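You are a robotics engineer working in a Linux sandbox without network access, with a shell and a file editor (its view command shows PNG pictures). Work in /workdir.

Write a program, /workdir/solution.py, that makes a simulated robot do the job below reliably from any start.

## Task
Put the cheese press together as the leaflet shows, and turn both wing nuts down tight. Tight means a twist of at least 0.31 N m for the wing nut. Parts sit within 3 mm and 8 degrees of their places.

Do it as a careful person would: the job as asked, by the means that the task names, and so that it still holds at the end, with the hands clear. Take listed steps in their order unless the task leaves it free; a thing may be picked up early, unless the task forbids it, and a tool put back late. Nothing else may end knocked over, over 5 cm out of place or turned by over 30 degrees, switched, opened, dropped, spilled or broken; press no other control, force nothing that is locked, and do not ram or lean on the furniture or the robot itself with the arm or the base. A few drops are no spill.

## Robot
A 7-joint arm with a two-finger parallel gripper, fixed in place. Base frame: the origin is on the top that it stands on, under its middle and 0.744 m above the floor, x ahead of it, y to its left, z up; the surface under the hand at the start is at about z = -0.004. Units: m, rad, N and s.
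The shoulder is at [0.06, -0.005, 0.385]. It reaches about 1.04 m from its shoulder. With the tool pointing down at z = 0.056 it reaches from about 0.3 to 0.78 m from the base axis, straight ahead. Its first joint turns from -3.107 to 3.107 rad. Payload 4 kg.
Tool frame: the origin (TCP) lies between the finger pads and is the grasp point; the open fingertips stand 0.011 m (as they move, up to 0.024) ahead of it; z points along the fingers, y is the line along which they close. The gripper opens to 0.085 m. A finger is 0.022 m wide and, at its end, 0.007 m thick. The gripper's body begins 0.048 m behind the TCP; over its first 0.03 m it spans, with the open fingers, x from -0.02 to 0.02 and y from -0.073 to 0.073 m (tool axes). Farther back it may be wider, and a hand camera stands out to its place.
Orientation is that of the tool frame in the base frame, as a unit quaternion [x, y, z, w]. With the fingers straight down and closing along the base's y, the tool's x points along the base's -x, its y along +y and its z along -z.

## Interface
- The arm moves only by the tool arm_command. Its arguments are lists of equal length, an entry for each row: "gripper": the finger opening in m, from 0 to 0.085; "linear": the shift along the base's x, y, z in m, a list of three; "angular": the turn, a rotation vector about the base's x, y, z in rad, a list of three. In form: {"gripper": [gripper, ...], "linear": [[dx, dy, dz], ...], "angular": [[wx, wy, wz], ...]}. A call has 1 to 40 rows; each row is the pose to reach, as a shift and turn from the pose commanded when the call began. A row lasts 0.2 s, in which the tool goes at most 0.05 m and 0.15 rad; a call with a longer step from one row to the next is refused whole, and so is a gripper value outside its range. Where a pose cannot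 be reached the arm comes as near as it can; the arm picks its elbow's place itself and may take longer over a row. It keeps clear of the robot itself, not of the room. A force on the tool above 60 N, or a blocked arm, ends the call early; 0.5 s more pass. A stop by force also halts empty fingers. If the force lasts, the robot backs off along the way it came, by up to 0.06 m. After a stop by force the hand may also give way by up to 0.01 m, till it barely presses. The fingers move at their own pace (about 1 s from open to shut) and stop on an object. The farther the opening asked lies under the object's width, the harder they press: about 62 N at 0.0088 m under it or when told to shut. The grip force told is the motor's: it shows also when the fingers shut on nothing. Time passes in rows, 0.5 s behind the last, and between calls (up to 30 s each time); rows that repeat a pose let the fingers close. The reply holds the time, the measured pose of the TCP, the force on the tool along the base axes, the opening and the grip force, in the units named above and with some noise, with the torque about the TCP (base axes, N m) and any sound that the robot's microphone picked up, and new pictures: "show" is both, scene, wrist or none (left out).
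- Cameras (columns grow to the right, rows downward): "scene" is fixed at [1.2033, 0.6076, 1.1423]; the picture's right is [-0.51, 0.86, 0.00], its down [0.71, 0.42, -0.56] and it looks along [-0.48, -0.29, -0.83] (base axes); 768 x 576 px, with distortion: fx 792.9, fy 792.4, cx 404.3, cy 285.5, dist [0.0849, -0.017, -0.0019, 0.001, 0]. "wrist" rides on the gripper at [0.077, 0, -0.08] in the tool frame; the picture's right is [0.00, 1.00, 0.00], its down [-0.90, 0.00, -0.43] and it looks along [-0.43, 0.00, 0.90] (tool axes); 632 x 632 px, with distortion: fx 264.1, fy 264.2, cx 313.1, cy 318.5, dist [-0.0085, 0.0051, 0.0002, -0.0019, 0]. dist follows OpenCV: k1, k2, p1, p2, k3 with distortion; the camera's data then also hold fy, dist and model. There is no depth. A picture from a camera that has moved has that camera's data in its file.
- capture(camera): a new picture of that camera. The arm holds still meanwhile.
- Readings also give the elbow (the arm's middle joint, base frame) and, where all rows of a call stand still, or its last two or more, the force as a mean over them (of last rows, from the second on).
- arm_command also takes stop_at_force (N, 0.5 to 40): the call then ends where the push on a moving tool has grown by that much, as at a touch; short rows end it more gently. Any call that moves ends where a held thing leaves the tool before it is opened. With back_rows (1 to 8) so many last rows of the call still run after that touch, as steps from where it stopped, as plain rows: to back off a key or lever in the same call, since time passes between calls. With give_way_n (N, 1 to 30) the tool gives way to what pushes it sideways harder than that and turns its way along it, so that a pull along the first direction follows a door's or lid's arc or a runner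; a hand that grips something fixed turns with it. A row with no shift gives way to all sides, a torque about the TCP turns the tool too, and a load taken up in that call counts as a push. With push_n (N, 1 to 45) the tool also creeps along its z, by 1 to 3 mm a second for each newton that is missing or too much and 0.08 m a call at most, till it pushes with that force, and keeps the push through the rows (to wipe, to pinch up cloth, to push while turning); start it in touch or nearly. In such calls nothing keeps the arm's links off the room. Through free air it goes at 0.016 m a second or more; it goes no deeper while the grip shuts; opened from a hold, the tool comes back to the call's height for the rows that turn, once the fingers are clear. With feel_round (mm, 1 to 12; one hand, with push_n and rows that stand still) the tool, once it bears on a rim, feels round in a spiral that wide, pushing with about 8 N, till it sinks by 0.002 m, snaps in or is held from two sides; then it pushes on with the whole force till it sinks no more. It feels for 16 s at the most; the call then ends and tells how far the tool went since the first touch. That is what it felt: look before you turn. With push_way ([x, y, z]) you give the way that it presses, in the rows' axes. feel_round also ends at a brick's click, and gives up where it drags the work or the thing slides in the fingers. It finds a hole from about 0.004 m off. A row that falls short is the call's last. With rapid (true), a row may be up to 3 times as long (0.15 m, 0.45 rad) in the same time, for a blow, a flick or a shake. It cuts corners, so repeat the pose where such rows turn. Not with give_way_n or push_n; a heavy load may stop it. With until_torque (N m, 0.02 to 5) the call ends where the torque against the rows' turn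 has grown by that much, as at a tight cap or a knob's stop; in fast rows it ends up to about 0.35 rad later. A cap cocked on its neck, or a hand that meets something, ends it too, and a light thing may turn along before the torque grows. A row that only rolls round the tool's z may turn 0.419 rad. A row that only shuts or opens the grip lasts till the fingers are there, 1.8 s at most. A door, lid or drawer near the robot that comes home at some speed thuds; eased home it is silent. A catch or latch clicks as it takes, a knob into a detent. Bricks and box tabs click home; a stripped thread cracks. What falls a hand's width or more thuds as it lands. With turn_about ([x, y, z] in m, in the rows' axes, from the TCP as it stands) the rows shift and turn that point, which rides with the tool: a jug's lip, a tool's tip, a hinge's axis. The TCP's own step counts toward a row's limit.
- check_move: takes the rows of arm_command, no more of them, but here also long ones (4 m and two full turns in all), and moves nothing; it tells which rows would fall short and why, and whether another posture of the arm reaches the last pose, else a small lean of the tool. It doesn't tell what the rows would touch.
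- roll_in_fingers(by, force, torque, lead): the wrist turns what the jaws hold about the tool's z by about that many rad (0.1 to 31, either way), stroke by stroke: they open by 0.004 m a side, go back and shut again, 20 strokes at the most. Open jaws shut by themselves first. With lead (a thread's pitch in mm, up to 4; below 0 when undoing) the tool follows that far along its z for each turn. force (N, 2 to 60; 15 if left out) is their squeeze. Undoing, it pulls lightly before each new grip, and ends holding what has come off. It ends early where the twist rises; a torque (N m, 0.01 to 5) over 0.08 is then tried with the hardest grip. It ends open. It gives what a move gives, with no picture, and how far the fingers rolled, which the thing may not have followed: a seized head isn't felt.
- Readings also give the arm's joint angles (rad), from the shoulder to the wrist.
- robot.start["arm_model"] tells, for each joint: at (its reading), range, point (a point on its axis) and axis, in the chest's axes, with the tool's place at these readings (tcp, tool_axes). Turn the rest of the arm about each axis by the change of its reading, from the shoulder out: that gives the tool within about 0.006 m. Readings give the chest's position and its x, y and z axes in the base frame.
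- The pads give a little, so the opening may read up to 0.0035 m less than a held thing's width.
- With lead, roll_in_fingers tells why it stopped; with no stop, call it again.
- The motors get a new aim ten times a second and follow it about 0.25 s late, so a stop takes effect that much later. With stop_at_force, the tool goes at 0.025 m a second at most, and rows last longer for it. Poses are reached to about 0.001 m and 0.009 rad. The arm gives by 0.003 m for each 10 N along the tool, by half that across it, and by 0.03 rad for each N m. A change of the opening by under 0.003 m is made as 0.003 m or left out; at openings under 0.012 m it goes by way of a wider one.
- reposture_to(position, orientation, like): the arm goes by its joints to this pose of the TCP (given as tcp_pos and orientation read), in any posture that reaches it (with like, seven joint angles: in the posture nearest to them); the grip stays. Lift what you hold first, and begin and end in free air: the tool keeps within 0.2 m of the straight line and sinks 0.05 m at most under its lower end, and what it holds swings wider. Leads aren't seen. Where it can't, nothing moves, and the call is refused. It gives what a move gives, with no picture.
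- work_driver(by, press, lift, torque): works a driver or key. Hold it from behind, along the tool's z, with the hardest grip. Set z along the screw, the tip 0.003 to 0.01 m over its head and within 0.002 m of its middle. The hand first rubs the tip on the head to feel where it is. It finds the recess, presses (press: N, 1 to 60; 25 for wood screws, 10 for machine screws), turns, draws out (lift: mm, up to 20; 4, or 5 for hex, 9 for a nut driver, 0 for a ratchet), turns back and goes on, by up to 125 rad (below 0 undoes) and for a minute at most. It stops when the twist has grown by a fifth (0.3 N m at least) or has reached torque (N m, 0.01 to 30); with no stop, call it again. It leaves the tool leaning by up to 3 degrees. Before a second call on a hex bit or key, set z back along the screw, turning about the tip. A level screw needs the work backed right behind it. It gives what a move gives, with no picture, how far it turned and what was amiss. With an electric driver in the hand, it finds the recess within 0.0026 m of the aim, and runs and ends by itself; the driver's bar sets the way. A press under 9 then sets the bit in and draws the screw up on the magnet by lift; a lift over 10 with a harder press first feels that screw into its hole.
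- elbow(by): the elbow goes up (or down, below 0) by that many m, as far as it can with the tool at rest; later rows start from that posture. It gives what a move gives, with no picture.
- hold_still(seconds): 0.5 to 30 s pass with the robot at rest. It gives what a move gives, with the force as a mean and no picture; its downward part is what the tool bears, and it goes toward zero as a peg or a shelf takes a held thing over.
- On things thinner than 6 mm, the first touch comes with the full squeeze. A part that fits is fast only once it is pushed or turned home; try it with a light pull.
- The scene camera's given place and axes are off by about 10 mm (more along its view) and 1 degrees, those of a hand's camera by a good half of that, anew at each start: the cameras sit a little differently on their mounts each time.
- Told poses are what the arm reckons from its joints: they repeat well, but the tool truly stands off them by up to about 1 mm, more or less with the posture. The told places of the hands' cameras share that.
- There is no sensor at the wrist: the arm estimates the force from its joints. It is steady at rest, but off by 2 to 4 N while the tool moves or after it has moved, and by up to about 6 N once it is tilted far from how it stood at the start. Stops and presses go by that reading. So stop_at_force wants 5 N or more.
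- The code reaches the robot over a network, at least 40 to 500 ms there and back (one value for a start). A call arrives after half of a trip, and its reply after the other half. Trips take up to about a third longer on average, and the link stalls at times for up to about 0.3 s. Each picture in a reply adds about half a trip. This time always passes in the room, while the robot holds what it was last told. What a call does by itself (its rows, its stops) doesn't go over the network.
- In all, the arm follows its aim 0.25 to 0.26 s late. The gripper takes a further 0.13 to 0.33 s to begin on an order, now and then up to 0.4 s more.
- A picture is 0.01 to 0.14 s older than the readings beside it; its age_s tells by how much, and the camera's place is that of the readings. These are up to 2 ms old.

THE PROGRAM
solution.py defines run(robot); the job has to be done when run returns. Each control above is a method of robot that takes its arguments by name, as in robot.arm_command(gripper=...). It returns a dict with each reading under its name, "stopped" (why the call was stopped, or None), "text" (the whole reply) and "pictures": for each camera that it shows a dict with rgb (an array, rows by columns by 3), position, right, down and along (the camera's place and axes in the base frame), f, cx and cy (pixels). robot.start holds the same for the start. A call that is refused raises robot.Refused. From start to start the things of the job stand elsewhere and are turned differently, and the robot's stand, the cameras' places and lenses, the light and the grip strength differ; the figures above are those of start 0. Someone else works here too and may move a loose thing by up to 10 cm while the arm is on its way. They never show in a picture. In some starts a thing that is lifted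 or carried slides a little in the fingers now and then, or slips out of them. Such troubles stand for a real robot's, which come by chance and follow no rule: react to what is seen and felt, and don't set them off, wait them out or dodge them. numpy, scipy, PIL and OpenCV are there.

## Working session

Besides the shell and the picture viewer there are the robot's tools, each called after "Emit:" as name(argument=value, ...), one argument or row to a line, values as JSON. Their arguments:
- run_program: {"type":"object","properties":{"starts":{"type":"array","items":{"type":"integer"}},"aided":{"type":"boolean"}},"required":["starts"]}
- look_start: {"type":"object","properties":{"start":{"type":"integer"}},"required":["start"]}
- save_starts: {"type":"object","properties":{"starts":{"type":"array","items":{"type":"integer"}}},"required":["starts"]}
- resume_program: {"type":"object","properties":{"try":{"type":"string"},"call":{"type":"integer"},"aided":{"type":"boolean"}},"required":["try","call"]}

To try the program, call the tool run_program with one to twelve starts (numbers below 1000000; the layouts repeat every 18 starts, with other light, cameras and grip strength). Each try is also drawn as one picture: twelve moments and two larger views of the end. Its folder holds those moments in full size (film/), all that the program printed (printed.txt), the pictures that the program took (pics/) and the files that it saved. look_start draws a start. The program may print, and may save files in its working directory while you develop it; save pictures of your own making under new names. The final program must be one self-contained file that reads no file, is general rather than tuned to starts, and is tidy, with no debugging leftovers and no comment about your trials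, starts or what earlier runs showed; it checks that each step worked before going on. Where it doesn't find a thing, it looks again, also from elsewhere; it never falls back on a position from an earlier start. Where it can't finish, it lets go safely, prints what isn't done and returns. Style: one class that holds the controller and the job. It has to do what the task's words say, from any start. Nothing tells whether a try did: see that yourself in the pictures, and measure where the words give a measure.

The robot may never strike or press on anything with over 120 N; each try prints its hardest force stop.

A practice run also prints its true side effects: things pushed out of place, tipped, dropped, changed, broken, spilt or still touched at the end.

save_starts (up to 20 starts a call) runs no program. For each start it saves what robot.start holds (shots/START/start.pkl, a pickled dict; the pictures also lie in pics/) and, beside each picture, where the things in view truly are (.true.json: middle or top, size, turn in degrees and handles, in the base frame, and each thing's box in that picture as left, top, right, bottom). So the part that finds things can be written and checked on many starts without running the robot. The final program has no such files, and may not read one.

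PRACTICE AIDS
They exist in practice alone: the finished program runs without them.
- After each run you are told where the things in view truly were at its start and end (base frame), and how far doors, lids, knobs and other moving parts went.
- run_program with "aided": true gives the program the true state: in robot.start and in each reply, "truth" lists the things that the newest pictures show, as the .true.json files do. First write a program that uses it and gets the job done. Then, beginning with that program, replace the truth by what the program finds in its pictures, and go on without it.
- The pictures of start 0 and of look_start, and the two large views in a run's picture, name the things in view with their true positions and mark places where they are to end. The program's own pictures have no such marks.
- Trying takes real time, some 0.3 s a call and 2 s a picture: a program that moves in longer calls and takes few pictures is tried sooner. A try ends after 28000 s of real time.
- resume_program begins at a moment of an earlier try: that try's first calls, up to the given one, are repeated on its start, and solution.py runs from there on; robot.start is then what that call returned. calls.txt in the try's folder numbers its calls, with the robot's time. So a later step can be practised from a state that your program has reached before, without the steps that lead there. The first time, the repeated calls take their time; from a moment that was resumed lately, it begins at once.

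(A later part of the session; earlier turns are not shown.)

```bash
cd /workdir && sed -n 1,370p src/50_press.py
```

```text
# ---------------------------------------------------------------------------------------------
# The job
# ---------------------------------------------------------------------------------------------

STEPS = [('pan', 0), ('mould', 0), ('follower', 0), ('pusher', 0), ('pressure bar', 0),
         ('spring', 1), ('spring', -1), ('top bar', 0), ('collar', 1), ('collar', -1), ('nut', 1), ('nut', -1)]
HOME = np.array([0.53, 0.1, 0.33])
WORK_AREA = (np.array([0.5, 0.1, 0.0]), 0.55)
WIDE_OPEN = 0.085
LEAD = 0.0015 / (2 * np.pi)     # how far a nut sinks for each rad
PRESS = 0.0025                  # how far the hand aims below a nut that it turns
TIGHT = 0.31                    # N m
TOUCH = 7                       # N
PATIENCE = 8                    # setbacks in one step before the job is given up
FEELING_ROUND = round_about(0.0013, 6) + round_about(0.0026, 10) + round_about(0.004, 14)


class CheesePress:
    """Finds the parts with the hand camera and fits them in the leaflet's order.
    A step that goes wrong raises RuntimeError and is tried again from a fresh look."""

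    def __init__(self, robot):
        self.robot = robot
        self.opening = WIDE_OPEN
        self.mount = np.zeros(6)
        self.scenery = [solid(flat(SHOULDER), np.eye(3), radius=0.06, z=(0, 0.42)),
                        solid(np.array([0.0, 0.08, 0.0]), np.eye(3), (0.15, 0.18), z=(0, 0.1))]
        self.stand = self.table = self.leaflet = self.free_area = None
        self.loose, self.fitted, self.nuts, self.stand_views, self.decoys = [], [], {}, [], []
        self.setbacks, self.random = 0, np.random.default_rng(0)
        self.held = self.hold = None
        self.note(robot.start)

    # ----- the arm -----

    def note(self, reply, goal=None):
        """Takes in the readings.  Rows count from the commanded pose, the goal; where a call
        doesn't leave that known, the measured pose stands in for it."""
        self.p, self.R = np.array(reply['tcp_pos']), Rotation.from_quat(reply['orientation']).as_matrix()
        self.width, self.joints, self.elbow = reply['width'], reply['joint angles'], reply['elbow']
        self.twist = reply['torque'][2]
        self.goal, self.arrivals = (goal, self.arrivals) if goal else ((self.p, self.R), 0)
        if self.held and not self.is_gripping(self.hold):
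            name, self.held = self.held.name, None
            raise RuntimeError(f'the {name} slipped out of the fingers')

    def follow(self, poses, **options):
        """Runs the tool through the poses; tells whether it got to the last without a stop."""
        for first in range(0, len(poses), 30):
            rows, (p, axes) = poses[first:first + 30], self.goal
            reply = self.robot.arm_command(gripper=[float(self.opening)] * len(rows),
                                           linear=[(row[0] - p).tolist() for row in rows],
                                           angular=[rotvec(row[1] @ axes.T).tolist() for row in rows], **options)
            stopped = reply['stopped'] or any(key.startswith('out of reach') for key in reply)
            self.note(reply, None if stopped else rows[-1])
            if stopped:
                return False
        return True

    def is_gripping(self, hold):
        return max(hold.width - 0.0042, hold.shut + 0.0012) < self.width < hold.width + 0.005

    def fly(self, poses):
        """Through free air, and to rest.  What is left over there corrects the goal."""
        if not self.follow(poses):
            raise RuntimeError("the hand didn't get to its place")
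        p, axes = self.goal
        if norm(self.p - p) > 0.001:
            self.follow([self.goal] * 2)
        self.arrivals += 1
        share = 1 / min(self.arrivals, 3)
        self.goal = p + share * (self.p - p), rot(share * rotvec(self.R @ axes.T)) @ axes

    def move(self, p, axes=None, step=0.025):
        self.fly(line_between(self.goal, (p, self.goal[1] if axes is None else axes), step))

    def settle(self, p, axes):
        for _ in range(3):
            self.move(p, axes)
            if norm(self.p - p) < 0.0007:
                break

    def feel(self, p, axes, step=0.003, force=TOUCH):
        """A slow straight move that ends at a touch; tells whether there was one."""
        return not self.follow(line_between(self.goal, (p, axes), step), stop_at_force=force)

    def set_fingers(self, opening):
        self.opening = opening
        self.follow([self.goal] * 2)

    def rise_to(self, z):
        if z > self.p[2]:
            self.move(within_reach(at_height(self.goal[0], z), self.R))

    def swing_to(self, p, axes):
        self.fly(swing_between(self.goal, (p, axes), self.joints[6]) + [(p, axes)])

    def travel(self, p, axes):
        """Up, round the base and down: above any loose part, wherever it is, and clear of all else."""
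        if self.is_twisted():
            self.rise_to(self.rod_top())
        if self.is_twisted():
            self.go_home()
        spheres, bodies = self.spheres(self.width if self.held else WIDE_OPEN, self.held, self.hold), self.bodies()
        hang = max((spheres[:, 3] - spheres[:, :3] @ a[2]).max() for a in (self.R, axes))
        tallest = max([KINDS[part.name].height for part in self.loose] + [0]) * self.stand.scale * MM
        leaning = max(self.R[2, 2], axes[2, 2])
        lowest = max(self.table + tallest + hang + 0.01, SHOULDER[2] - 0.03 + HAND * leaning)
        for z in np.arange(lowest, 0.46, 0.02):
            up, over = ((within_reach(at_height(q, max(z, q[2])), a), a) for q, a in (self.goal, (p, axes)))
            swing = [up] + swing_between(up, over, self.joints[6])
            if clearance(*map(np.array, zip(*swing)), spheres, bodies, self.table).min() > 0.022:
                break
        way = line_between(self.goal, up) + swing + [over]
        if leaning > -np.cos(0.4):
            self.fly(way)
            self.raise_elbow()
            way = []
        self.fly(way + line_between(over, (p, axes), 0.03))

    def is_twisted(self):
        """Whether the wrist is straight or bent back, from where rows may turn it right round."""
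        return self.joints[5] < 0.3 or abs(self.joints[4]) > 1.9

    def raise_elbow(self):
        """Leaning the hand swings the elbow down and aside, where it could meet things."""
        lack = elbow_of(wrist_of(self.p, self.R))[2] - self.elbow[2]
        if lack > 0.02:
            self.note(self.robot.elbow(by=float(lack)))

    def go_home(self):
        """To the high pose from which the work is seen, with the elbow up and the wrist untwisted."""
        self.follow(line_between(self.goal, (within_reach(at_height(self.p, HOME[2] + 0.04), self.R), self.R)))
        out = float(bearing(HOME - SHOULDER))
        try:
            self.note(self.robot.reposture_to(position=HOME.tolist(), like=[out, 0.5, 0, 1.45, 0, 1.2, 0],
                                              orientation=Rotation.from_matrix(pointing_down(out)).as_quat().tolist()))
        except self.robot.Refused:
            self.swing_to(HOME, pointing_down(out))

    # ----- what is where -----

    def seat_of(self, name, side):
        k = self.stand.scale * MM
        return make_part(name, self.stand.p + self.stand.R @ [side * ROD_SPAN * k, 0, KINDS[name].seat * k],
                         self.stand.R, self.stand.scale)

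    def rod_top(self):
        return self.table + ROD_TOP * self.stand.scale * MM

    def fitted_bodies(self):
        return [body for step in self.fitted for body in solids_of(self.seat_of(*step))]

    def bodies(self, but=None, floor=-np.inf):
        """The solids that stand above a floor, but for those of one part."""
        plate, *rods = solids_of(self.stand)
        loose = [body for part in self.loose if part is not but for body in solids_of(part)]
        return self.scenery + [plate] * bool(floor < top_of(plate)) + rods + self.fitted_bodies() + loose

    def floors(self):
        """What parts may lie on besides the table: the stand's plate and the bottom of the loose pan."""
        k = self.stand.scale * MM
        return solids_of(self.stand)[:1] + [solid(pan.p, pan.R, radius=45 * k, z=(0, PAN_FLOOR * k))
                                            for pan in self.named('pan')]

    def floor_of(self, part):
        floors = self.floors()[:1 if part.name == 'pan' else None]
        return max([top_of(body) for body in floors if distance(body, at_height(middle_of(part), body.p[2] + MM)) < 0]
                   + [self.table])

    def look(self):
        picture = self.robot.capture(camera='wrist')['pictures']['wrist']
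        view = make_view(picture, (self.p, self.R), self.width, self.mount)
        view.screens = [body for step in self.fitted if step[0] != 'nut' for body in solids_of(self.seat_of(*step))]
        if self.leaflet:
            hide(view, top_face(self.leaflet))
        return view

    def look_round(self, turn=0.0):
        """Pictures of the whole work area; turn shifts their places round the base."""
        views = []
        for distance_out, sides in ((0.33, (-0.5, 0.2, 0.9)), (0.62, (0.95, 0.55, 0.15, -0.25))):
            for side in np.add(sides, turn):
                p = at_height(SHOULDER + heading(side) * distance_out, HOME[2])
                self.swing_to(p, pointing_down(side) @ rot(Y * 0.3))
                views.append(self.look())
        return views

    def get_bearings(self):
        """Calibrates the hand camera, then finds the stand, the leaflet and the loose parts."""
        self.go_home()
        views = []
        for roll, tilt in ((2.4, 0 * X), (1.2, Y), (0, X), (0, -Y), (0, -X), (-1.2, Y), (-2.4, 0 * X)):
            self.swing_to(HOME, pointing_down(bearing(HOME - SHOULDER) + roll) @ rot(0.45 * tilt))
            views.append(self.look())
        views += self.look_round()
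        pairs = matched_rays(views)
        self.mount = solve_mount(pairs)
        for view in views:
            remount(view, self.mount)
        self.stand = find_stand(views, *WORK_AREA)
        if self.stand.score < SURE:
            raise RuntimeError('the stand is not in sight')
        self.table = self.stand.p[2]
        self.leaflet = leaflet_solid(triangulated(pairs), self.table)
        if self.leaflet:
            self.scenery.append(self.leaflet)
            for view in views:
                hide(view, top_face(self.leaflet))
        self.update(views, *WORK_AREA, LIKELY)
        footprints = [part.p + outline(part) @ part.R.T for part in self.loose + [self.stand] if part.score > SURE]
        self.free_area = cv2.convexHull(np.vstack(footprints + [SHOULDER])[:, :2].astype(np.float32))

    def update(self, views, centre, half, least, focus=None):
        """Brings the loose parts within a square up to date.  One that isn't seen is kept, with no score."""
        chart = make_map(views, centre, half, 0.002)
        within = [part for part in self.loose if np.abs(flat(part.p - centre)).max() < half or not part.score]
        self.loose = [part for part in self.loose if all(part is not other for other in within)]
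        for name in KINDS:
            wanted = sum(step[0] == name and step not in self.fitted for step in STEPS)
            unseen = [part for part in within if part.name == name]
            found = [refit(part, views) for part in unseen]
            if name == focus or len(self.named(name)) + sum(part.score > SURE for part in found) < wanted:
                found += [part for floor in {self.table, *map(top_of, self.floors())}
                          for part in sightings(name, chart, floor, self.stand.scale, self.has_room)]
            for part in sorted(found, key=lambda part: self.doubt(part) - part.score):
                if part.score > least and len(self.named(name)) < wanted and self.has_room(part):
                    self.loose.append(part)
                    unseen = sorted(unseen, key=lambda old: norm(old.p - part.p))[1:]
            self.loose += [posed(part, part.p) for part in unseen[:max(0, wanted - len(self.named(name)))]]

    def doubt(self, part):
        """Grows each time that such a part seemed to be there, but a closer look showed none."""
        return 0.15 * sum(decoy.name == part.name and norm(decoy.p - part.p) < 0.03 for decoy in self.decoys)

    def has_room(self, part):
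        """Whether the part could lie there: on a floor, and not in anything else."""
        floor = self.floor_of(part)
        return abs(bottom_of(part) - floor) < 0.002 and not is_taken(part, self.bodies(floor=floor))

    def named(self, name):
        return [part for part in self.loose if part.name == name]

    def inspect(self, point, least_back=0.12):
        """Two pictures of a place from close by and different sides."""
        self.opening = WIDE_OPEN
        out = bearing(point - SHOULDER)
        lean = np.interp(norm(flat(point - SHOULDER)), (0.15, 0.35, 0.62, 0.9), (-0.45, 0, 0, 0.6))
        views = []
        for roll in np.array([0.8, -0.8]) * np.copysign(1, self.joints[6]):
            axes = rot(np.cross(heading(out), Z) * lean) @ pointing_down(out + roll)
            for back in np.arange(least_back, 0.4, 0.02):
                p = within_reach(point - axes[:, 2] * back, axes)
                if clearance(p, axes, hand_spheres(WIDE_OPEN), self.bodies(), self.table)[0] > 0.03:
                    break
            self.travel(p, axes)
            views.append(self.look())
        return views

    def find(self, name, near):
        """The loose part of that name that is nearest to a place, as seen from close by."""
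        for _ in range(3):
            for _ in range(3):
                hints = [part for part in self.named(name) if part.score]
                if not hints:
                    break
                hint = min(hints, key=lambda part: norm(part.p - near) + self.doubt(part))
                centre = middle_of(hint)
                views = self.inspect(centre, 0.17 if name.endswith('bar') else 0.12)
                self.update(views, centre, 0.13, SURE, name)
                for part in self.named(name):
                    if part.score > SURE and norm(flat(middle_of(part) - centre)) < 0.015:
                        return part, views
                self.decoys.append(hint)
            self.survey()
        raise RuntimeError(f'the {name} is not in sight')

    def survey(self):
        self.opening = WIDE_OPEN
        self.go_home()
        views = self.look_round(self.random.uniform(-0.2, 0.2))
        self.check_stand(views)
        self.update(views, *WORK_AREA, LIKELY)

    def check_stand(self, views):
        """Follows the stand, should it have been shifted."""
        seen = fit(self.stand, views, ON_TABLE)
        if seen.score < SURE:
            guesses = candidates(make_map(views, self.stand.p, 0.15, 0.003), self.stand, np.arange(-0.8, 0.8, 0.03), 4)
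            seen = max([seen] + [fit(guess, views, ON_TABLE) for guess in guesses], key=lambda stand: stand.score)
        if seen.score < LIKELY:
            raise RuntimeError('the stand is not in sight')
        if norm(seen.p - self.stand.p) + 0.09 * norm(rotvec(seen.R @ self.stand.R.T)) > 0.003:
            self.stand, self.stand_views = seen, []
        self.stand_views = self.stand_views[-3:] + views
        self.stand = fit(self.stand, self.stand_views, ON_TABLE)

    # ----- planning -----

    @staticmethod
    def spheres(opening, part=None, hold=None):
        """What may hit something, in the tool's axes: the hand and the part in it."""
        spheres = hand_spheres(opening)
        spheres[spheres[:, 3] > 0.015, 3] += 0.006
        if part is None:
            return spheres
        points = (outline(part)[::2] - hold.p) @ hold.R
        return np.vstack([spheres, np.column_stack([points, np.zeros(len(points))])])

    def effort(self, p, axes, spheres, bodies, floor=None):
        """How awkward each of the tool's poses is; infinite where it is out of reach or has no room."""
        effort = np.full(len(p), np.inf)
        good = reachable(p, axes)
        if good.any():
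            p, axes = p[good], axes[good]
            room = np.clip(clearance(p, axes, spheres, bodies, floor or self.table), 1e-6, 0.04)
            effort[good] = np.where(room > 0.0015, 0.008 / room + strain(p, axes), np.inf)
        return effort

    def ranked_holds(self, part):
        """The ways to take the part, with their costs; after setbacks, others get their chance."""
        floor = self.floor_of(part)
        ways = holds(part, floor)
        p, axes = map(np.array, zip(*(tool_pose(part.p, part.R, hold) for hold in ways)))
        spheres, bodies = self.spheres(ways[0].open), self.bodies(part, floor)
        costs = np.max([self.effort(p - axes[..., 2] * back, axes, spheres, bodies, floor)
                        for back in (0, 0.025, 0.05)], 0)
        costs += [hold.cost + self.random.uniform(0, max(self.setbacks - 1, 0)) for hold in ways]
        return [(costs[i], ways[i]) for i in np.argsort(costs) if np.isfinite(costs[i])]

    def best_turn(self, seat, hold):
        """The turn about the vertical in which the part is best put on its seat, and the effort."""
        turns = np.arange(0, 2 * np.pi, np.pi if seat.name.endswith('bar') else np.pi / 12)
        p, axes = tool_pose(seat.p, rot(np.outer(turns, Z)) @ seat.R, hold)
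        spheres, bodies = self.spheres(hold.open), self.bodies()
        above = (ROD_TOP - KINDS[seat.name].seat) * seat.scale * MM + 0.03
        costs = np.max([self.effort(p + Z * up, axes, spheres, bodies) for up in (0.004, above)], 0)
        if seat.name == 'nut':
            costs -= 2 * roll_of(p, axes)
        return turns[np.argmin(costs)], costs.min()

    def best_spot(self, part, hold, tilt):
        """Where to set the part down, at that tilt, so that it is easy to take again."""
        rest = resting(part.name, tilt, self.table, part.scale)
        again = rest if abs(tilt) > 1 else resting(part.name, 0, self.table, part.scale)
        next_hold = min(holds(again, self.table), key=lambda way: way.cost + 0.01 * abs(way.R[2, 2] + 1))
        spots = np.array([(x, y, 0) for x in np.arange(0.1, 0.8, 0.025) for y in np.arange(-0.4, 0.7, 0.025)
                          if cv2.pointPolygonTest(self.free_area, (x, y), True) > -0.02])
        bodies = self.bodies(but=part)
        room = np.min([distance(body, spots + Z * (self.table + 0.01), filled=True) for body in bodies], 0)
        spots, room = spots[room > 0.03], room[room > 0.03]
        turns = rot(np.outer(np.arange(0, 2 * np.pi, np.pi / 8), Z))
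        spots, turns = np.repeat(spots, len(turns), 0), np.tile(turns, (len(spots), 1, 1))
        costs = 1.5 * norm(flat(spots - part.p)) + 0.03 / np.repeat(np.minimum(room, 0.08), 16)
        for pose, way, spheres in ((rest, hold, self.spheres(hold.open, part, hold)),
                                   (again, next_hold, self.spheres(next_hold.open))):
            good = np.isfinite(costs)
            costs[good] += self.effort(*tool_pose(spots[good] + pose.p, turns[good] @ pose.R, way), spheres, bodies)
        if not np.isfinite(costs).any():
            raise RuntimeError(f'there is no free spot for the {part.name}')
        best = np.argmin(costs)
        return posed(part, spots[best] + rest.p, turns[best] @ rest.R)

    # ----- handling -----

    def pick_up(self, part, hold, views):
        self.opening = hold.open
        p, axes = tool_pose(part.p, part.R, hold)
```

```bash
cd /workdir && sed -n 370,730p src/50_press.py
```

```text
        p, axes = tool_pose(part.p, part.R, hold)
        self.travel(p - axes[:, 2] * 0.05, axes)
        view = self.look()
        seen = refit(part, [view])
        if seen.score < LIKELY or norm(seen.p - part.p) > 0.005:
            raise RuntimeError(f'the {part.name} is no longer where it was')
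        seen = refit(part, views + [view])
        p, axes = tool_pose(seen.p, seen.R, hold)
        self.settle(p - axes[:, 2] * 0.03, axes)
        if hold.above_floor is None:
            if self.feel(p, axes) and norm(self.p - p) > 0.003:
                raise RuntimeError(f'the fingers met something beside the {part.name}')
        else:
            advance = (fingertip(hold.width) - fingertip(hold.open)) * -axes[2, 2]
            self.feel(p, axes)
            self.feel(p - Z * (advance + 0.005), axes, step=0.0015)
            if self.p[2] > p[2] + 0.003:
                raise RuntimeError(f'the fingers met something beside the {part.name}')
            p = at_height(p, self.p[2] + advance + hold.above_floor)
        self.settle(p, axes)
        self.set_fingers(hold.shut)
        if not self.is_gripping(hold):
            raise RuntimeError(f'the fingers missed the {part.name}')
        self.loose = [other for other in self.loose if other is not part]
        centred = seen.p + self.R[:, 1] * np.dot(self.p - p, self.R[:, 1])
        self.held, self.hold = seen, taken_at(hold, posed(seen, centred), self.p, self.R)
        self.move(within_reach(self.goal[0] + Z * 0.02, self.R), step=0.008)

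    def in_hand(self):
        return posed(self.held, *part_pose(self.p, self.R, self.hold))

    def let_go(self):
        self.held = None
        self.set_fingers(self.hold.open)

    def set_down(self, spot):
        p, axes = tool_pose(spot.p, spot.R, self.hold)
        self.travel(p + Z * 0.03, axes)
        self.feel(p - Z * 0.012, axes, step=0.002)
        self.let_go()
        spot.score = SURE
        self.loose.append(spot)
        self.rise_to(self.p[2] + 0.06)

    def check_hold(self, view):
        """Follows a part that has slid down in the fingers; a pinched wall has to be taken anew."""
        part = self.in_hand()
        seen = max((fit(posed(part, part.p - Z * sag), [view], [SHIFT_Z]) for sag in np.arange(0, 0.01, 0.0015)),
                   key=lambda seen: seen.score - 8 * norm(seen.p - part.p))
        if part.p[2] - seen.p[2] > 0.0042:
            self.hold = taken_at(self.hold, seen, self.p, self.R)
            if GRIPS[part.name].out:
                raise RuntimeError(f'the {part.name} has slid in the fingers')

    def aim(self, name, side, turn):
        """The tool's pose for the held part on its seat, after a look at both."""
        view = self.look()
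        self.check_hold(view)
        part = self.in_hand()
        hide(view, part.p + outline(part) @ part.R.T)
        self.check_stand([view])
        seat = self.seat_of(name, side)
        return tool_pose(seat.p, rot(Z * turn) @ seat.R, self.hold)

    def find_middle(self, p, axes):
        """The middle of the play that the held part has in what guides it, found by pushing each way."""
        p = at_height(p, self.p[2])
        for shift, turn in [(X, 0), (Y, 0)] + [(0 * X, 0.02)] * self.held.name.endswith('bar'):
            ends = []
            for sign in (1, -1):
                self.follow([(p + sign * 0.0022 * shift, rot(Z * sign * turn) @ axes)] * 2)
                ends.append((np.dot(self.p - p, shift), rotvec(self.R @ axes.T)[2] * bool(turn)))
            along, about = np.mean(ends, 0)
            p, axes = p + along * shift, rot(Z * about) @ axes
        return p, axes

    def lower(self, p, axes):
        """Lowers the held part till the tool is at p's height, feeling round where it catches."""
        spec, k, z = KINDS[self.held.name], self.stand.scale * MM, p[2]
        shifts, shift = iter(FEELING_ROUND), 0
        for _ in FEELING_ROUND:
            self.settle(at_height(p + shift, self.p[2]), axes)
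            for _ in range(2):
                self.feel(at_height(p + shift, z - 0.003), axes, step=0.0025)
                if self.p[2] - z < min(0.55 * (spec.ledge - spec.seat) * k, 0.006):
                    return
            is_guided = self.p[2] - z < (spec.entry - spec.seat) * k - 0.008
            self.move(self.p + Z * 0.003)
            p, axes, shift = (*self.find_middle(p + shift, axes), 0) if is_guided else (p, axes, next(shifts))
        raise RuntimeError(f"the {self.held.name} doesn't go in")

    def insert(self, name, side, turn):
        spec, k = KINDS[name], self.stand.scale * MM
        seat = self.seat_of(name, side)
        p, axes = tool_pose(seat.p, rot(Z * turn) @ seat.R, self.hold)
        self.travel(p + Z * ((ROD_TOP - spec.seat) * k + 0.03), axes)
        p, axes = self.aim(name, side, turn)
        self.settle(at_height(p, self.p[2]), axes)
        if self.feel(p + Z * ((spec.entry - spec.seat) * k + 0.008), axes, step=0.005, force=10):
            raise RuntimeError(f'the {name} met something on its way down')
        p, axes = self.aim(name, side, turn)
        if name == 'nut':
            self.start_nut(side, p, axes)
        else:
            self.lower(p, axes)
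        self.let_go()
        self.rise_over_press()
        if not self.is_seated(name, side, [self.look()]):
            raise RuntimeError(f'the {name} is not seen on its seat')

    def rise_over_press(self):
        self.rise_to(self.rod_top() + 0.06)

    def is_seated(self, name, side, views):
        self.check_stand(views)
        seat = self.seat_of(name, side)
        if name == 'nut':
            nut = self.nuts.setdefault(side, Record(side=side, depth=0.001))
            nut.part = seen = upright_nut(posed(seat, at_height(seat.p, self.rod_top() - nut.depth)), views)
        else:
            seen = fit(seat, views, ON_TABLE if has_heading(seat) else [SHIFT_X, SHIFT_Y])
        self.last_seen = seen, seat
        return seen.score > LIKELY and norm(flat(seen.p - seat.p)) < (0.009 if name == 'spring' else 0.0035)

    # ----- the nuts -----

    def roll(self, angle, step=0.24, lift=0.0, lead=0.0, **options):
        """Lifts the hand, then turns it about the vertical; tells whether it got through without a stop."""
        (p, axes), n = self.goal, int(np.ceil(abs(angle) / step))
        return self.follow([(p + Z * (lift + lead * a), rot(Z * a) @ axes) for a in np.linspace(0, angle, n + 1)],
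                           **options)

    def start_nut(self, side, p, axes):
        """Sets the held nut on its rod and turns it under a light push, till it withstands a light pull."""
        above, angle = self.p[2], roll_of(p, axes) + np.pi / 2
        for shift in [0] + FEELING_ROUND[:16]:
            self.settle(at_height(p + shift, above), axes)
            self.feel(p + shift - Z * 0.003, axes, step=0.001)
            self.roll(-angle, lift=-0.0012, lead=LEAD)
            z = self.p[2]
            self.roll(0, lift=0.0032)
            if self.p[2] - z < 0.0008:
                self.roll(0, lift=-0.0015)
                self.nuts[side] = Record(side=side, depth=0.001 + angle * LEAD)
                return
            self.roll(angle, lift=-0.002, lead=LEAD)
        raise RuntimeError("the nut doesn't take on its thread")

    def straddle(self, nut, hold):
        """Brings the open fingers round a started nut, with room to turn it on."""
        from_afar = norm(flat(self.p - nut.part.p)) > 0.01
        if from_afar:
            self.rise_over_press()
            self.opening = hold.open
            p, axes = self.stroke_start(nut, hold)
            self.travel(p + Z * 0.04, axes)
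        view = self.look()
        if from_afar:
            self.check_stand([view])
            nut.part.p = at_height(self.seat_of('nut', nut.side).p, nut.part.p[2])
        seen = upright_nut(nut.part, [view])
        if seen.score < LIKELY:
            raise RuntimeError('the nut is not seen on its rod')
        nut.part = seen
        p, axes = self.stroke_start(nut, hold)
        self.swing_to(at_height(p, max(p[2], self.p[2])), axes)
        if self.feel(p, axes, step=0.005) and self.p[2] > p[2] + 0.003:
            raise RuntimeError('the fingers met something beside the nut')

    @staticmethod
    def stroke_start(nut, hold):
        poses = [tool_pose(nut.part.p, rot(Z * (bearing(nut.part.R[:, 0]) + turn)), hold) for turn in (0, np.pi)]
        return min(poses, key=lambda pose: abs(roll_of(*pose) - 0.6))

    def stroke(self, nut, hold, angle, step):
        """Grips the nut and turns it down, pressing so that the stand stays; tells whether it came to a stop."""
        self.set_fingers(hold.shut)
        if not self.is_gripping(hold):
            raise RuntimeError('the fingers missed the nut')
        yaw = bearing(self.R[:, 0])
        is_free = self.roll(-angle, step, lift=-PRESS, lead=LEAD, until_torque=0.4)
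        turned = wrap(yaw - bearing(self.R[:, 0]) - angle / 2) + angle / 2
        nut.depth += turned * LEAD
        nut.part = posed(nut.part, nut.part.p - Z * turned * LEAD, rot(-Z * turned) @ nut.part.R)
        return not (is_free and self.is_gripping(hold))

    def wind(self, torque):
        """Winds the wrist against a nut at its stop, till the reading comes to that torque."""
        self.roll(0, lift=-PRESS)
        for _ in range(20):
            if self.twist > torque:
                break
            self.roll(-0.007)

    def run_down(self, nut, depth):
        """Turns a started nut down by half turns, till it is that deep or comes to a stop."""
        hold, _ = turning_holds(self.stand.scale)
        self.straddle(nut, hold)
        while nut.depth < depth:
            p, axes = self.stroke_start(nut, hold)
            self.roll(roll_of(p, axes) - roll_of(*self.goal), lift=p[2] - self.goal[0][2])
            stopped = self.stroke(nut, hold, roll_of(p, axes) + np.pi / 2, 0.24)
            self.set_fingers(hold.open)
            if stopped:
                return

    def tighten(self, nut):
        """Turns the nut on till it bears well over the twist that is asked for."""
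        _, hold = turning_holds(self.stand.scale)
        for _ in range(5):
            self.straddle(nut, hold)
            idle = self.twist
            if self.stroke(nut, hold, 0.8, 0.015):
                self.wind(idle + 2.2 * TIGHT)
            loaded = self.twist
            self.set_fingers(hold.open)
            nut.twist = loaded - self.twist
            if nut.twist > 1.5 * TIGHT:
                return
            self.run_down(nut, nut.depth + 0.002)
        raise RuntimeError("a nut doesn't come tight")

    def tighten_nuts(self):
        """Turns the nuts down in turn, so that the top bar stays level, till one is still tight after the other."""
        first, second = self.nuts[-1], self.nuts[1]
        way = self.rod_top() - self.seat_of('nut', 1).p[2]
        self.run_down(first, way + 0.001)
        for nut in (second, first):
            self.run_down(nut, way + 0.004)
            self.tighten(nut)
        for nut in (second, first) * 2:
            depth = nut.depth
            self.tighten(nut)
            if nut.depth - depth < 0.6 * LEAD:
                self.rise_over_press()
                return
        raise RuntimeError("the nuts don't stay tight")

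    # ----- the steps -----

    def fit_part(self, name, side):
        """Takes a part of that name, by way of a free spot if need be, and puts it on its seat."""
        near = self.seat_of(name, side).p
        for shifts in range(6):
            part, views = self.find(name, near)
            hold, turn = self.choose(part, self.seat_of(name, side), shifts)
            if turn is not None:
                self.pick_up(part, hold, views)
                self.insert(name, side, turn)
                return
            near = self.shift(part, hold, views).p
        raise RuntimeError(f'the {name} cannot be brought into a good grip')

    def choose(self, part, seat, shifts):
        """The best hold and, if that one brings the part straight to its seat, its turn there.
        The more often the part has been shifted, the less a further shift is worth."""
        best = (np.inf, None, None)
        for cost, hold in self.ranked_holds(part):
            if cost > best[0]:
                break
            turn, more = None, 0.0 if hold.direct else 1.0 + 2 * shifts
            if hold.direct and is_upright(part):
                turn, more = self.best_turn(seat, hold)
            if cost + more < best[0]:
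                best = (cost + more, hold, turn)
        if best[1] is None:
            raise RuntimeError(f'there is no way to take the {part.name}')
        return best[1:]

    def shift(self, part, hold, views):
        """Moves a part to a free spot, and stands it up if the hold allows."""
        tilt = 0 if is_upright(part) else righting_tilt(hold) if hold.direct else tilt_of(part.R)
        spot = self.best_spot(part, hold, tilt)
        self.pick_up(part, hold, views)
        self.set_down(spot)
        return spot

    def empty_pan(self):
        """Takes out whatever lies in the pan."""
        for _ in range(4):
            pan, _ = self.find('pan', self.stand.p)
            inside = [part for part in self.loose if norm(flat(part.p - pan.p)) < 0.05 and part is not pan]
            if not inside:
                return
            part, views = self.find(inside[0].name, pan.p)
            self.shift(part, self.ranked_holds(part)[0][1], views)
        raise RuntimeError('the pan cannot be emptied')

    def to_do(self):
        return [step for step in STEPS if step not in self.fitted]

    def work(self):
        if self.free_area is None:
            self.get_bearings()
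        for name, side in self.to_do():
            if name == 'pan':
                self.empty_pan()
            self.fit_part(name, side)
            self.fitted.append((name, side))
            self.setbacks = 0
        self.tighten_nuts()

    def get_clear(self):
        """Draws the hand back and up, and puts aside what it holds."""
        if not self.held:
            self.set_fingers(max(self.opening, self.hold.open) if self.hold else self.opening)
        top = self.rod_top() + 0.03
        if self.held:
            top += self.p[2] - self.in_hand().p[2]
        if self.p[2] < top and self.feel(within_reach(at_height(self.p, top), self.R), self.R, 0.005, 12):
            self.held = None
            raise RuntimeError('the hand is caught')
        if self.held:
            part = self.in_hand()
            self.set_down(self.best_spot(part, self.hold, 0 if is_upright(part) else tilt_of(self.held.R)))

    def recover(self):
        """Clears the hand and sees afresh how things lie; the part in work may have come to its seat."""
        self.get_clear()
        self.survey()
        for name, side in self.to_do()[:1]:
            seat = self.seat_of(name, side)
            lying_about = sum(part.score > SURE for part in self.named(name))
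            if lying_about < sum(step[0] == name for step in self.to_do()):
                if self.is_seated(name, side, self.inspect(middle_of(seat))):
                    self.fitted.append((name, side))

    def give_up(self):
        """Lets go where nothing falls, and tells what is left."""
        for last_chance in (False, False, True):
            try:
                if self.held and last_chance and self.feel(at_height(self.p, self.table), self.R):
                    self.held = None
                if self.table is not None:
                    self.get_clear()
                break
            except (RuntimeError, self.robot.Refused) as trouble:
                print(f'While letting go: {trouble}.')
        left = [f'fitting the {name}' for name, _ in self.to_do()] + ['turning the wing nuts down tight']
        print(f"Not done: {', '.join(left)}.")

    def assemble(self):
        while self.setbacks < PATIENCE:
            try:
                if self.setbacks and self.free_area is not None:
                    self.recover()
                self.work()
                print('The press is put together, and both wing nuts are tight.')
                return
            except (RuntimeError, self.robot.Refused) as trouble:
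                print(f'Setback: {trouble}.')
                self.setbacks += 1
        self.give_up()


def run(robot):
    CheesePress(robot).assemble()
```

```bash
cd /workdir && cat devtail.py; cat devopts.py; cat build.sh; cat ed.py; cat s15.py; cat show.sh; cat dev.py; ls; ls runs | tail -30
```

```text
# ===== development only =====
import pickle, time, sys, os, traceback, functools
np.set_printoptions(precision=4, suppress=True, linewidth=200)
NAMES={'cheese press stand':'stand','whey pan':'pan','cheese mould':'mould','follower disc':'follower','pusher block':'pusher','pressure bar':'pressure bar','top bar':'top bar','coil spring':'spring','thrust collar':'collar','wing nut':'nut','cheese press leaflet':'leaflet'}
STD=['stopped','text','time','tcp_pos','orientation','contact_force','mean force','torque','width','grip_force','joint angles','elbow',"joints allow a turn about the tool's z of",'chest position','chest axes','truth','pictures','taken']
class Spy:
    def __init__(s, robot):
        s._r=robot; s.start=robot.start; s.Refused=robot.Refused; s.n=0; s.truth=robot.start.get('truth',[]); s.calls=open('dev_calls.txt','w'); s.views=[]; s.t=0
    def __getattr__(s, name):
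        f=getattr(s._r, name)
        def g(**k):
            s.n+=1
            try: r=f(**k)
            except s.Refused as e:
                say('REFUSED', name, e); raise
            if r.get('pictures'): s.truth=r.get('truth',[])
            extra={a:b for a,b in r.items() if a not in STD and not a.startswith(('stopped in','hardest press','stops so far'))}
            opt={a:b for a,b in k.items() if a not in ('gripper','linear','angular')}
            s.t=r.get('time',s.t)
            if 'tcp_pos' in r:
                print(s.n,name,len(k.get('gripper',[])),opt,'t',r['time'],r['tcp_pos'],'F',r.get('mean force',r['contact_force']),'T',r['torque'],'w',r['width'],r['grip_force'],'q',np.round(r['joint angles'],2),(r['stopped'] or '')[:70],extra or '',file=s.calls,flush=True)
            if extra and name=='arm_command' and (list(extra)!=['heard'] or True) and not opt.get('push_n'): say('   !',str(extra)[:250])
            if r['stopped'] and 'as much as was asked' not in r['stopped'] and not opt.get('until_torque'): say('   ! STOP',r['stopped'][:200])
            return r
        return g
SPY=None; STATES={}
LOG=open('log.txt','w')
def say(*a): print('[%d]'%SPY.n,*a,file=LOG,flush=True)
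def desc(p): return '%s %s yaw %.0f tilt %.0f sc %.2f'%(p.name,np.round(middle_of(p)*1000,1),np.degrees(bearing(p.R[:,0])),np.degrees(tilt_of(p.R)),p.score)
def vs_truth(p):
    T=[o for o in SPY.truth if NAMES.get(o['name'])==p.name]
    if not T: return ''
    o=min(T,key=lambda o:norm(middle_of(p)-o['centre'])); return '(err %s yaw %d tilt %s)'%(np.round((middle_of(p)-o['centre'])*1000,1),o['yaw'],o['tilt'])
def hook(name, before=None, after=None):
    f=getattr(CheesePress,name)
    @functools.wraps(f)
    def g(self,*a,**k):
        if before: before(self,*a,**k)
        r=f(self,*a,**k)
        if after: after(self,r,*a,**k)
        return r
    setattr(CheesePress,name,g)
def state(s): return {k:v for k,v in vars(s).items() if k not in ('robot','reply','grip_view','stand_views')}
def checkpoint(s,*a,**k):
    STATES[SPY.n]=pickle.dumps(state(s))
def keep(s,v):
    who=[f.name for f in traceback.extract_stack() if f.name not in ('g','keep')][-1]
    cv2.imwrite('v%04d.png'%SPY.n,v.rgb[:,:,::-1]); checkpoint(s)
    SPY.views.append(dict(n=SPY.n,who=who,K=v.K,told=v.told,tool=v.tool,opening=v.opening,mount=s.mount,truth=SPY.truth,held=s.held,hold=s.hold,stand=s.stand,loose=list(s.loose),fitted=list(s.fitted)))
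def hold_desc(h,part):
    a=part.R@h.R; return 'direct %s lean %.0f skew %.0f yaw %.0f p %s'%(h.direct,np.degrees(np.arcsin(a[2,0])),np.degrees(np.arcsin(a[2,1])),np.degrees(bearing(a[:,0])),np.round(h.p*1000,1))
hook('look',after=keep)
hook('get_bearings',after=lambda s,r:say('mount',np.round(s.mount*1000,1),'table %.4f scale %.3f'%(s.table,s.stand.scale),desc(s.stand),'leaflet',len(s.scenery)>2,'scores',[(p.name[:3],round(p.score,2)) for p in s.loose]))
hook('find',after=lambda s,r,*a:say('found',desc(r[0]),vs_truth(r[0])))
hook('survey',after=lambda s,r:say('SURVEY',[(p.name[:3],round(p.score,2)) for p in s.loose]))
hook('pick_up',before=lambda s,part,hold,v:say('  pick',hold_desc(hold,part)),after=lambda s,r,part,hold,v:say('  held w %.1f (%.1f) hold %s q %s'%(s.width*1000,hold.width*1000,np.round(s.hold.p*1000,1),np.round(s.joints,2))))
hook('set_down',before=lambda s,spot:say('  set down',desc(spot)))
hook('aim',after=lambda s,r,*a:say('  aim',np.round(r[0]*1000,1),'stand',np.round(s.stand.p[:2]*1000,1),'%.2f deg sc %.2f'%(np.degrees(bearing(s.stand.R[:,0])),s.stand.score),'q',np.round(s.joints,2)))
hook('lower',after=lambda s,r,p,*a:say('  lowered: off',np.round((s.p-p)*1000,1)))
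hook('find_middle',after=lambda s,r,p,a:say('  middle at z %.1f'%(s.p[2]*1000),np.round((r[0]-p)[:2]*1000,2),np.round(rotvec(r[1]@a.T)[2]*1000)))
hook('is_seated',after=lambda s,r,*a:say('  seated',r,'sc %.2f'%s.last_seen[0].score,np.round((s.last_seen[0].p-s.last_seen[1].p)*1000,1),vs_truth(s.last_seen[1])))
hook('straddle',after=lambda s,r,nut,h:say('  straddle',desc(nut.part),vs_truth(nut.part)))
hook('stroke',after=lambda s,r,nut,h,a,st:(r or st<0.1) and say('  stroke',r,'depth %.2f'%(nut.depth*1000),'w',s.width,'q',np.round(s.joints,2)))
hook('tighten',after=lambda s,r,nut:say('  twist %.2f'%nut.twist))
hook('tighten_nuts',before=checkpoint)
hook('recover',before=lambda s:(say('RECOVER t',SPY.t),checkpoint(s)))
hook('fit_part',before=lambda s,*a:(say('=====',a,'t',SPY.t),checkpoint(s)))
import builtins
def print(*a,**k):
    builtins.print(*a,**k)
    if 'file' not in k: say('>>>',*a)
RESUME=None
exec(open('/workdir/devopts.py').read())
def run(robot):
    global SPY
    SPY=Spy(robot); job=CheesePress(SPY); t=time.time()
    if RESUME:
        vars(job).update(pickle.loads(pickle.load(open('/workdir/runs/%s/states.pkl'%RESUME[0],'rb'))[RESUME[1]])); SPY.n=RESUME[1]
        job.note(robot.start,job.goal)
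    try: main(job)
    except KeyboardInterrupt: checkpoint(job); say('halted')
    finally:
        pickle.dump(SPY.views,open('views.pkl','wb')); pickle.dump(STATES,open('states.pkl','wb')); say('end t',SPY.t,'real %.0f'%(time.time()-t))
RESUME=('030_start8',564)
def tr(job,tag):
    SPY.capture(camera='scene')
    print(tag,'yaw %.3f'%bearing(job.R[:,0]),'T %.2f'%job.twist,'w',job.width,[(o['name'][:6],o['centre'],o['yaw'],o['tilt']) for o in SPY.truth if o['name'] in('wing nut','cheese press stand')],[(o['yaw'],o['tilt']) for o in SPY.truth if o['name'] in('thrust collar','top bar')])
def main(job):
    nut=job.nuts[1] if norm(flat(job.nuts[1].part.p-job.p))<0.02 else job.nuts[-1]
    _,hold=turning_holds(job.stand.scale)
    job.straddle(nut,hold); tr(job,'open')
    job.set_fingers(hold.shut); job.roll(0,lift=-PRESS); tr(job,'shut')
    for i in range(14):
        T=[]
        for k in range(4): job.roll(-0.014); T.append(job.twist)
        tr(job,str(T))
        if job.twist>0.9: break
    job.set_fingers(hold.open); tr(job,'open')
#!/bin/bash
cd /workdir
if [ "$1" = final ]; then cat src/*.py > solution.py; else cat src/*.py devtail.py > solution.py; fi
python3 -m py_compile solution.py && wc -l solution.py
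class Ed:
    def __init__(s,f): s.f='/workdir/'+f; s.s=open(s.f).read()
    def rep(s,a,b):
        assert s.s.count(a)==1,(s.s.count(a),a)
        s.s=s.s.replace(a,b)
    def span(s,a,b,new):
        i=s.s.index(a); j=s.s.index(b,i+1); s.s=s.s[:i]+new+s.s[j:]
    def __enter__(s): return s
    def __exit__(s,t,*a):
        if t is None: open(s.f,'w').write(s.s)
from s9 import *
def job_at(d,n):
    job=CheesePress.__new__(CheesePress); vars(job).update(state_at(d,n)); job.stand_views=[]; return job
def prep(job,v):
    v.screens=[b for st in job.fitted if st[0]!='nut' for b in solids_of(job.seat_of(*st))]
    if job.leaflet: hide(v,top_face(job.leaflet))
    return v
if __name__=='__main__':
  rows=[]
  for d,ns,c in (('030_start13',(583,585),(0.182,-0.141,0.006)),('030_start13',range(460,476),(0.575,0,0.01)),('030_start28',range(601,618),(0.209,-0.219,0.006)),('030_start17',range(0,32),(0.538,0.44,0.011))):
    V=load_views(d); ns=[n for n in ns if n in V]; job=job_at(d,max(ns[-1],33)); vs=best_views([prep(job,V[n]) for n in ns],np.array(c))[:4]
    row=[]
    for v in vs:
        w=Record(**vars(v)); w.rgb=(v.rgb*(0.6+0.4*v.free[...,None])).astype(np.uint8); row.append(crop(w,c,40))
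    rows.append(np.hstack(row+[np.zeros((320,320,3),np.uint8)]*(4-len(row))))
  cv2.imwrite('v/a1.png',np.vstack(rows))
show () 
{ 
    awk -v a=$2 -v b=$3 '$1>=a && $1<=b' runs/$1/dev_calls.txt | sed -E 's/arm_command //; s/the commanded pose.*//; s/until_torque/UT/; s/stop_at_force/SF/' | cut -c1-${4:-215}
}
import glob,pickle,time,sys,json
for _f in sorted(glob.glob('/workdir/src/*.py')): exec(compile(open(_f).read(),_f,'exec'))
from mont import mont
np.set_printoptions(precision=4,suppress=True,linewidth=170)
NAMES={'cheese press stand':'stand','whey pan':'pan','cheese mould':'mould','follower disc':'follower','pusher block':'pusher','pressure bar':'pressure bar','top bar':'top bar','coil spring':'spring','thrust collar':'collar','wing nut':'nut','cheese press leaflet':'leaflet'}
def view_of(r,mount):
    return make_view(r['pictures']['wrist'],(np.array(r['tcp_pos']),Rotation.from_quat(r['orientation']).as_matrix()),r['width'],mount)
def calib(vs):
    pairs=matched_rays(vs); m=solve_mount(pairs)
    for v in vs: remount(v,m)
    return m,pairs
def overlay(v,part,half=None,k=None,edges=None):
    P,T=visible_edges(part,v.p); uv=project(v,P); ok=sample(v.free,uv[None])[0]>0
    c=(uv.min(0)+uv.max(0))/2; half=half or int(min(316,np.ptp(uv,axis=0).max()*0.6+6)); k=k or 160/half
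    M=np.array([[k,0,k*(half-c[0])],[0,k,k*(half-c[1])]])
    im=cv2.warpAffine(v.rgb[:,:,::-1],M,(int(2*half*k),)*2,flags=cv2.INTER_CUBIC)
    for u,o in zip(uv@M[:,:2].T+M[:,2],ok): cv2.circle(im,tuple(np.round(u*8).astype(int)),9,(0,255,0) if o else (255,0,255),-1,cv2.LINE_AA,3)
    cv2.putText(im,'%s %.2f'%(part.name,part.score),(4,16),0,0.55,(0,255,255),2)
    return im
def truth_of(L):
    out=[]
    for r in L:
        for o in r.get('truth',[]):
            if not any(o['name']==t['name'] and norm(np.array(o['centre'])-t['centre'])<0.01 for t in out): out.append(o)
    return out
def load_views(d):
    out={}
    for r in pickle.load(open(f'/workdir/runs/{d}/views.pkl','rb')):
        v=Record(rgb=cv2.imread(f'/workdir/runs/{d}/v%04d.png'%r['n'])[:,:,::-1].copy(),K=r['K'],told=r['told'],tool=r['tool'],opening=r['opening'],info=Record(**r))
        out[r['n']]=v
    m=list(out.values())[-1].info.mount
    for v in out.values(): remount(v,m)
    return out
__pycache__
build.sh
cal.py
dev.py
devopts.py
devtail.py
ed.py
exp1.py
exp2.py
kin.py
lay.py
lib.py
mont.py
o1.txt
o2.txt
p1.py
pics
prof.py
prof2.py
runs
s10.py
s11.py
s12.py
s13.py
s14.py
s15.py
s2.py
s3.py
s4.py
s5.py
s6.py
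s7.py
s8.py
s9.py
shots
show.sh
solution.py
src
start0
survey_exp.py
t1.py
t2.py
t3.py
t4.py
t5.py
v
021_start10
022_start10
023_start10
024_start1
024_start3
024_start4
024_start5
025_start1
026_start1
027_start4
028_start0
028_start11
028_start12
028_start2
028_start6
028_start7
028_start8
028_start9
029_start8
030_start11
030_start13
030_start14
030_start15
030_start17
030_start28
030_start5
030_start6
030_start8
030_start9
031_start8
```

```bash
cd /workdir && cat s9.py s11.py; nproc; free -g; ls runs/030_start13 | head -20; ls runs/028_start0 | head; ls runs
```

```text
from dev import *
# crops round the true place of a named thing: run name calls...
def crop(v,c,half,k=None):
    uv=project(v,np.array(c)); k=k or 160/half
    M=np.array([[k,0,k*(half-uv[0])],[0,k,k*(half-uv[1])]])
    return cv2.warpAffine(v.rgb[:,:,::-1],M,(320,320),flags=cv2.INTER_CUBIC)
def state_at(d,n): return pickle.loads(pickle.load(open(f'runs/{d}/states.pkl','rb'))[n])
if __name__=='__main__':
    rows=[]
    for d,ns in (('028_start0',(460,470)),('028_start6',(522,539,559))):
        V=load_views(d); L=[n for n,v in V.items() if v.info.who=='straddle'][:6]; print(L)
        row=[]
        for n in L[:4]:
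            v=V[n]; s=state_at(d,n); nut=min(s['nuts'].values(),key=lambda a:norm(a.part.p-v.tool[0]))
            seen=upright_nut(nut.part,[v]); row.append(overlay(v,seen,half=80))
            print(n,middle_of(nut.part),middle_of(seen),np.degrees(bearing(seen.R[:,0])),[(o['centre'],o['yaw']) for o in v.info.truth if o['name'] in('wing nut','cheese press stand')],v.tool[0])
        rows.append(np.hstack(row))
    cv2.imwrite('v/a1.png',np.vstack(rows))
from s9 import *
d=sys.argv[1]; a,b=map(int,sys.argv[2:4]); names=sys.argv[4:]
S=pickle.load(open(f'runs/{d}/states.pkl','rb')); W={r['n']:r for r in pickle.load(open(f'runs/{d}/views.pkl','rb'))}
last=None
for n in sorted(S):
    if a<=n<=b:
        s=pickle.loads(S[n])
        t=[(p.name[:3],np.round(middle_of(p)*1000).astype(int).tolist(),round(np.degrees(tilt_of(p.R))),round(p.score,2)) for p in s['loose'] if not names or p.name in names]
        if t!=last: print(n, W[n]['who'] if n in W else '',t,'TRUE',[(o['centre'],o['yaw'],o['tilt']) for o in W[n]['truth'] if NAMES.get(o['name']) in names] if n in W else '')
        last=t
2
               total        used        free      shared  buff/cache   available
Mem:               3           0           3           0           0           3
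Swap:              0           0           0
calls.txt
dev_calls.txt
film
film.png
log.txt
pics
printed.txt
solution.py
states.pkl
v0004.png
v0006.png
v0008.png
v0010.png
v0012.png
v0014.png
v0016.png
v0019.png
v0021.png
v0023.png
v0025.png
calls.txt
dev_calls.txt
film
film.png
log.txt
pics
printed.txt
solution.py
states.pkl
v0004.png
002_start0
003_start0
004_start8
005_start10
006_start10
007_start10
009_start7
010_start0
010_start11
010_start17
010_start2
010_start4
010_start8
011_start10
012_start10
013_start10
014_start10
015_start10
016_start10
017_start10
018_start10
019_start10
020_start10
021_start10
022_start10
023_start10
024_start1
024_start3
024_start4
024_start5
025_start1
026_start1
027_start4
028_start0
028_start11
028_start12
028_start2
028_start6
028_start7
028_start8
028_start9
029_start8
030_start11
030_start13
030_start14
030_start15
030_start17
030_start28
030_start5
030_start6
030_start8
030_start9
031_start8
```

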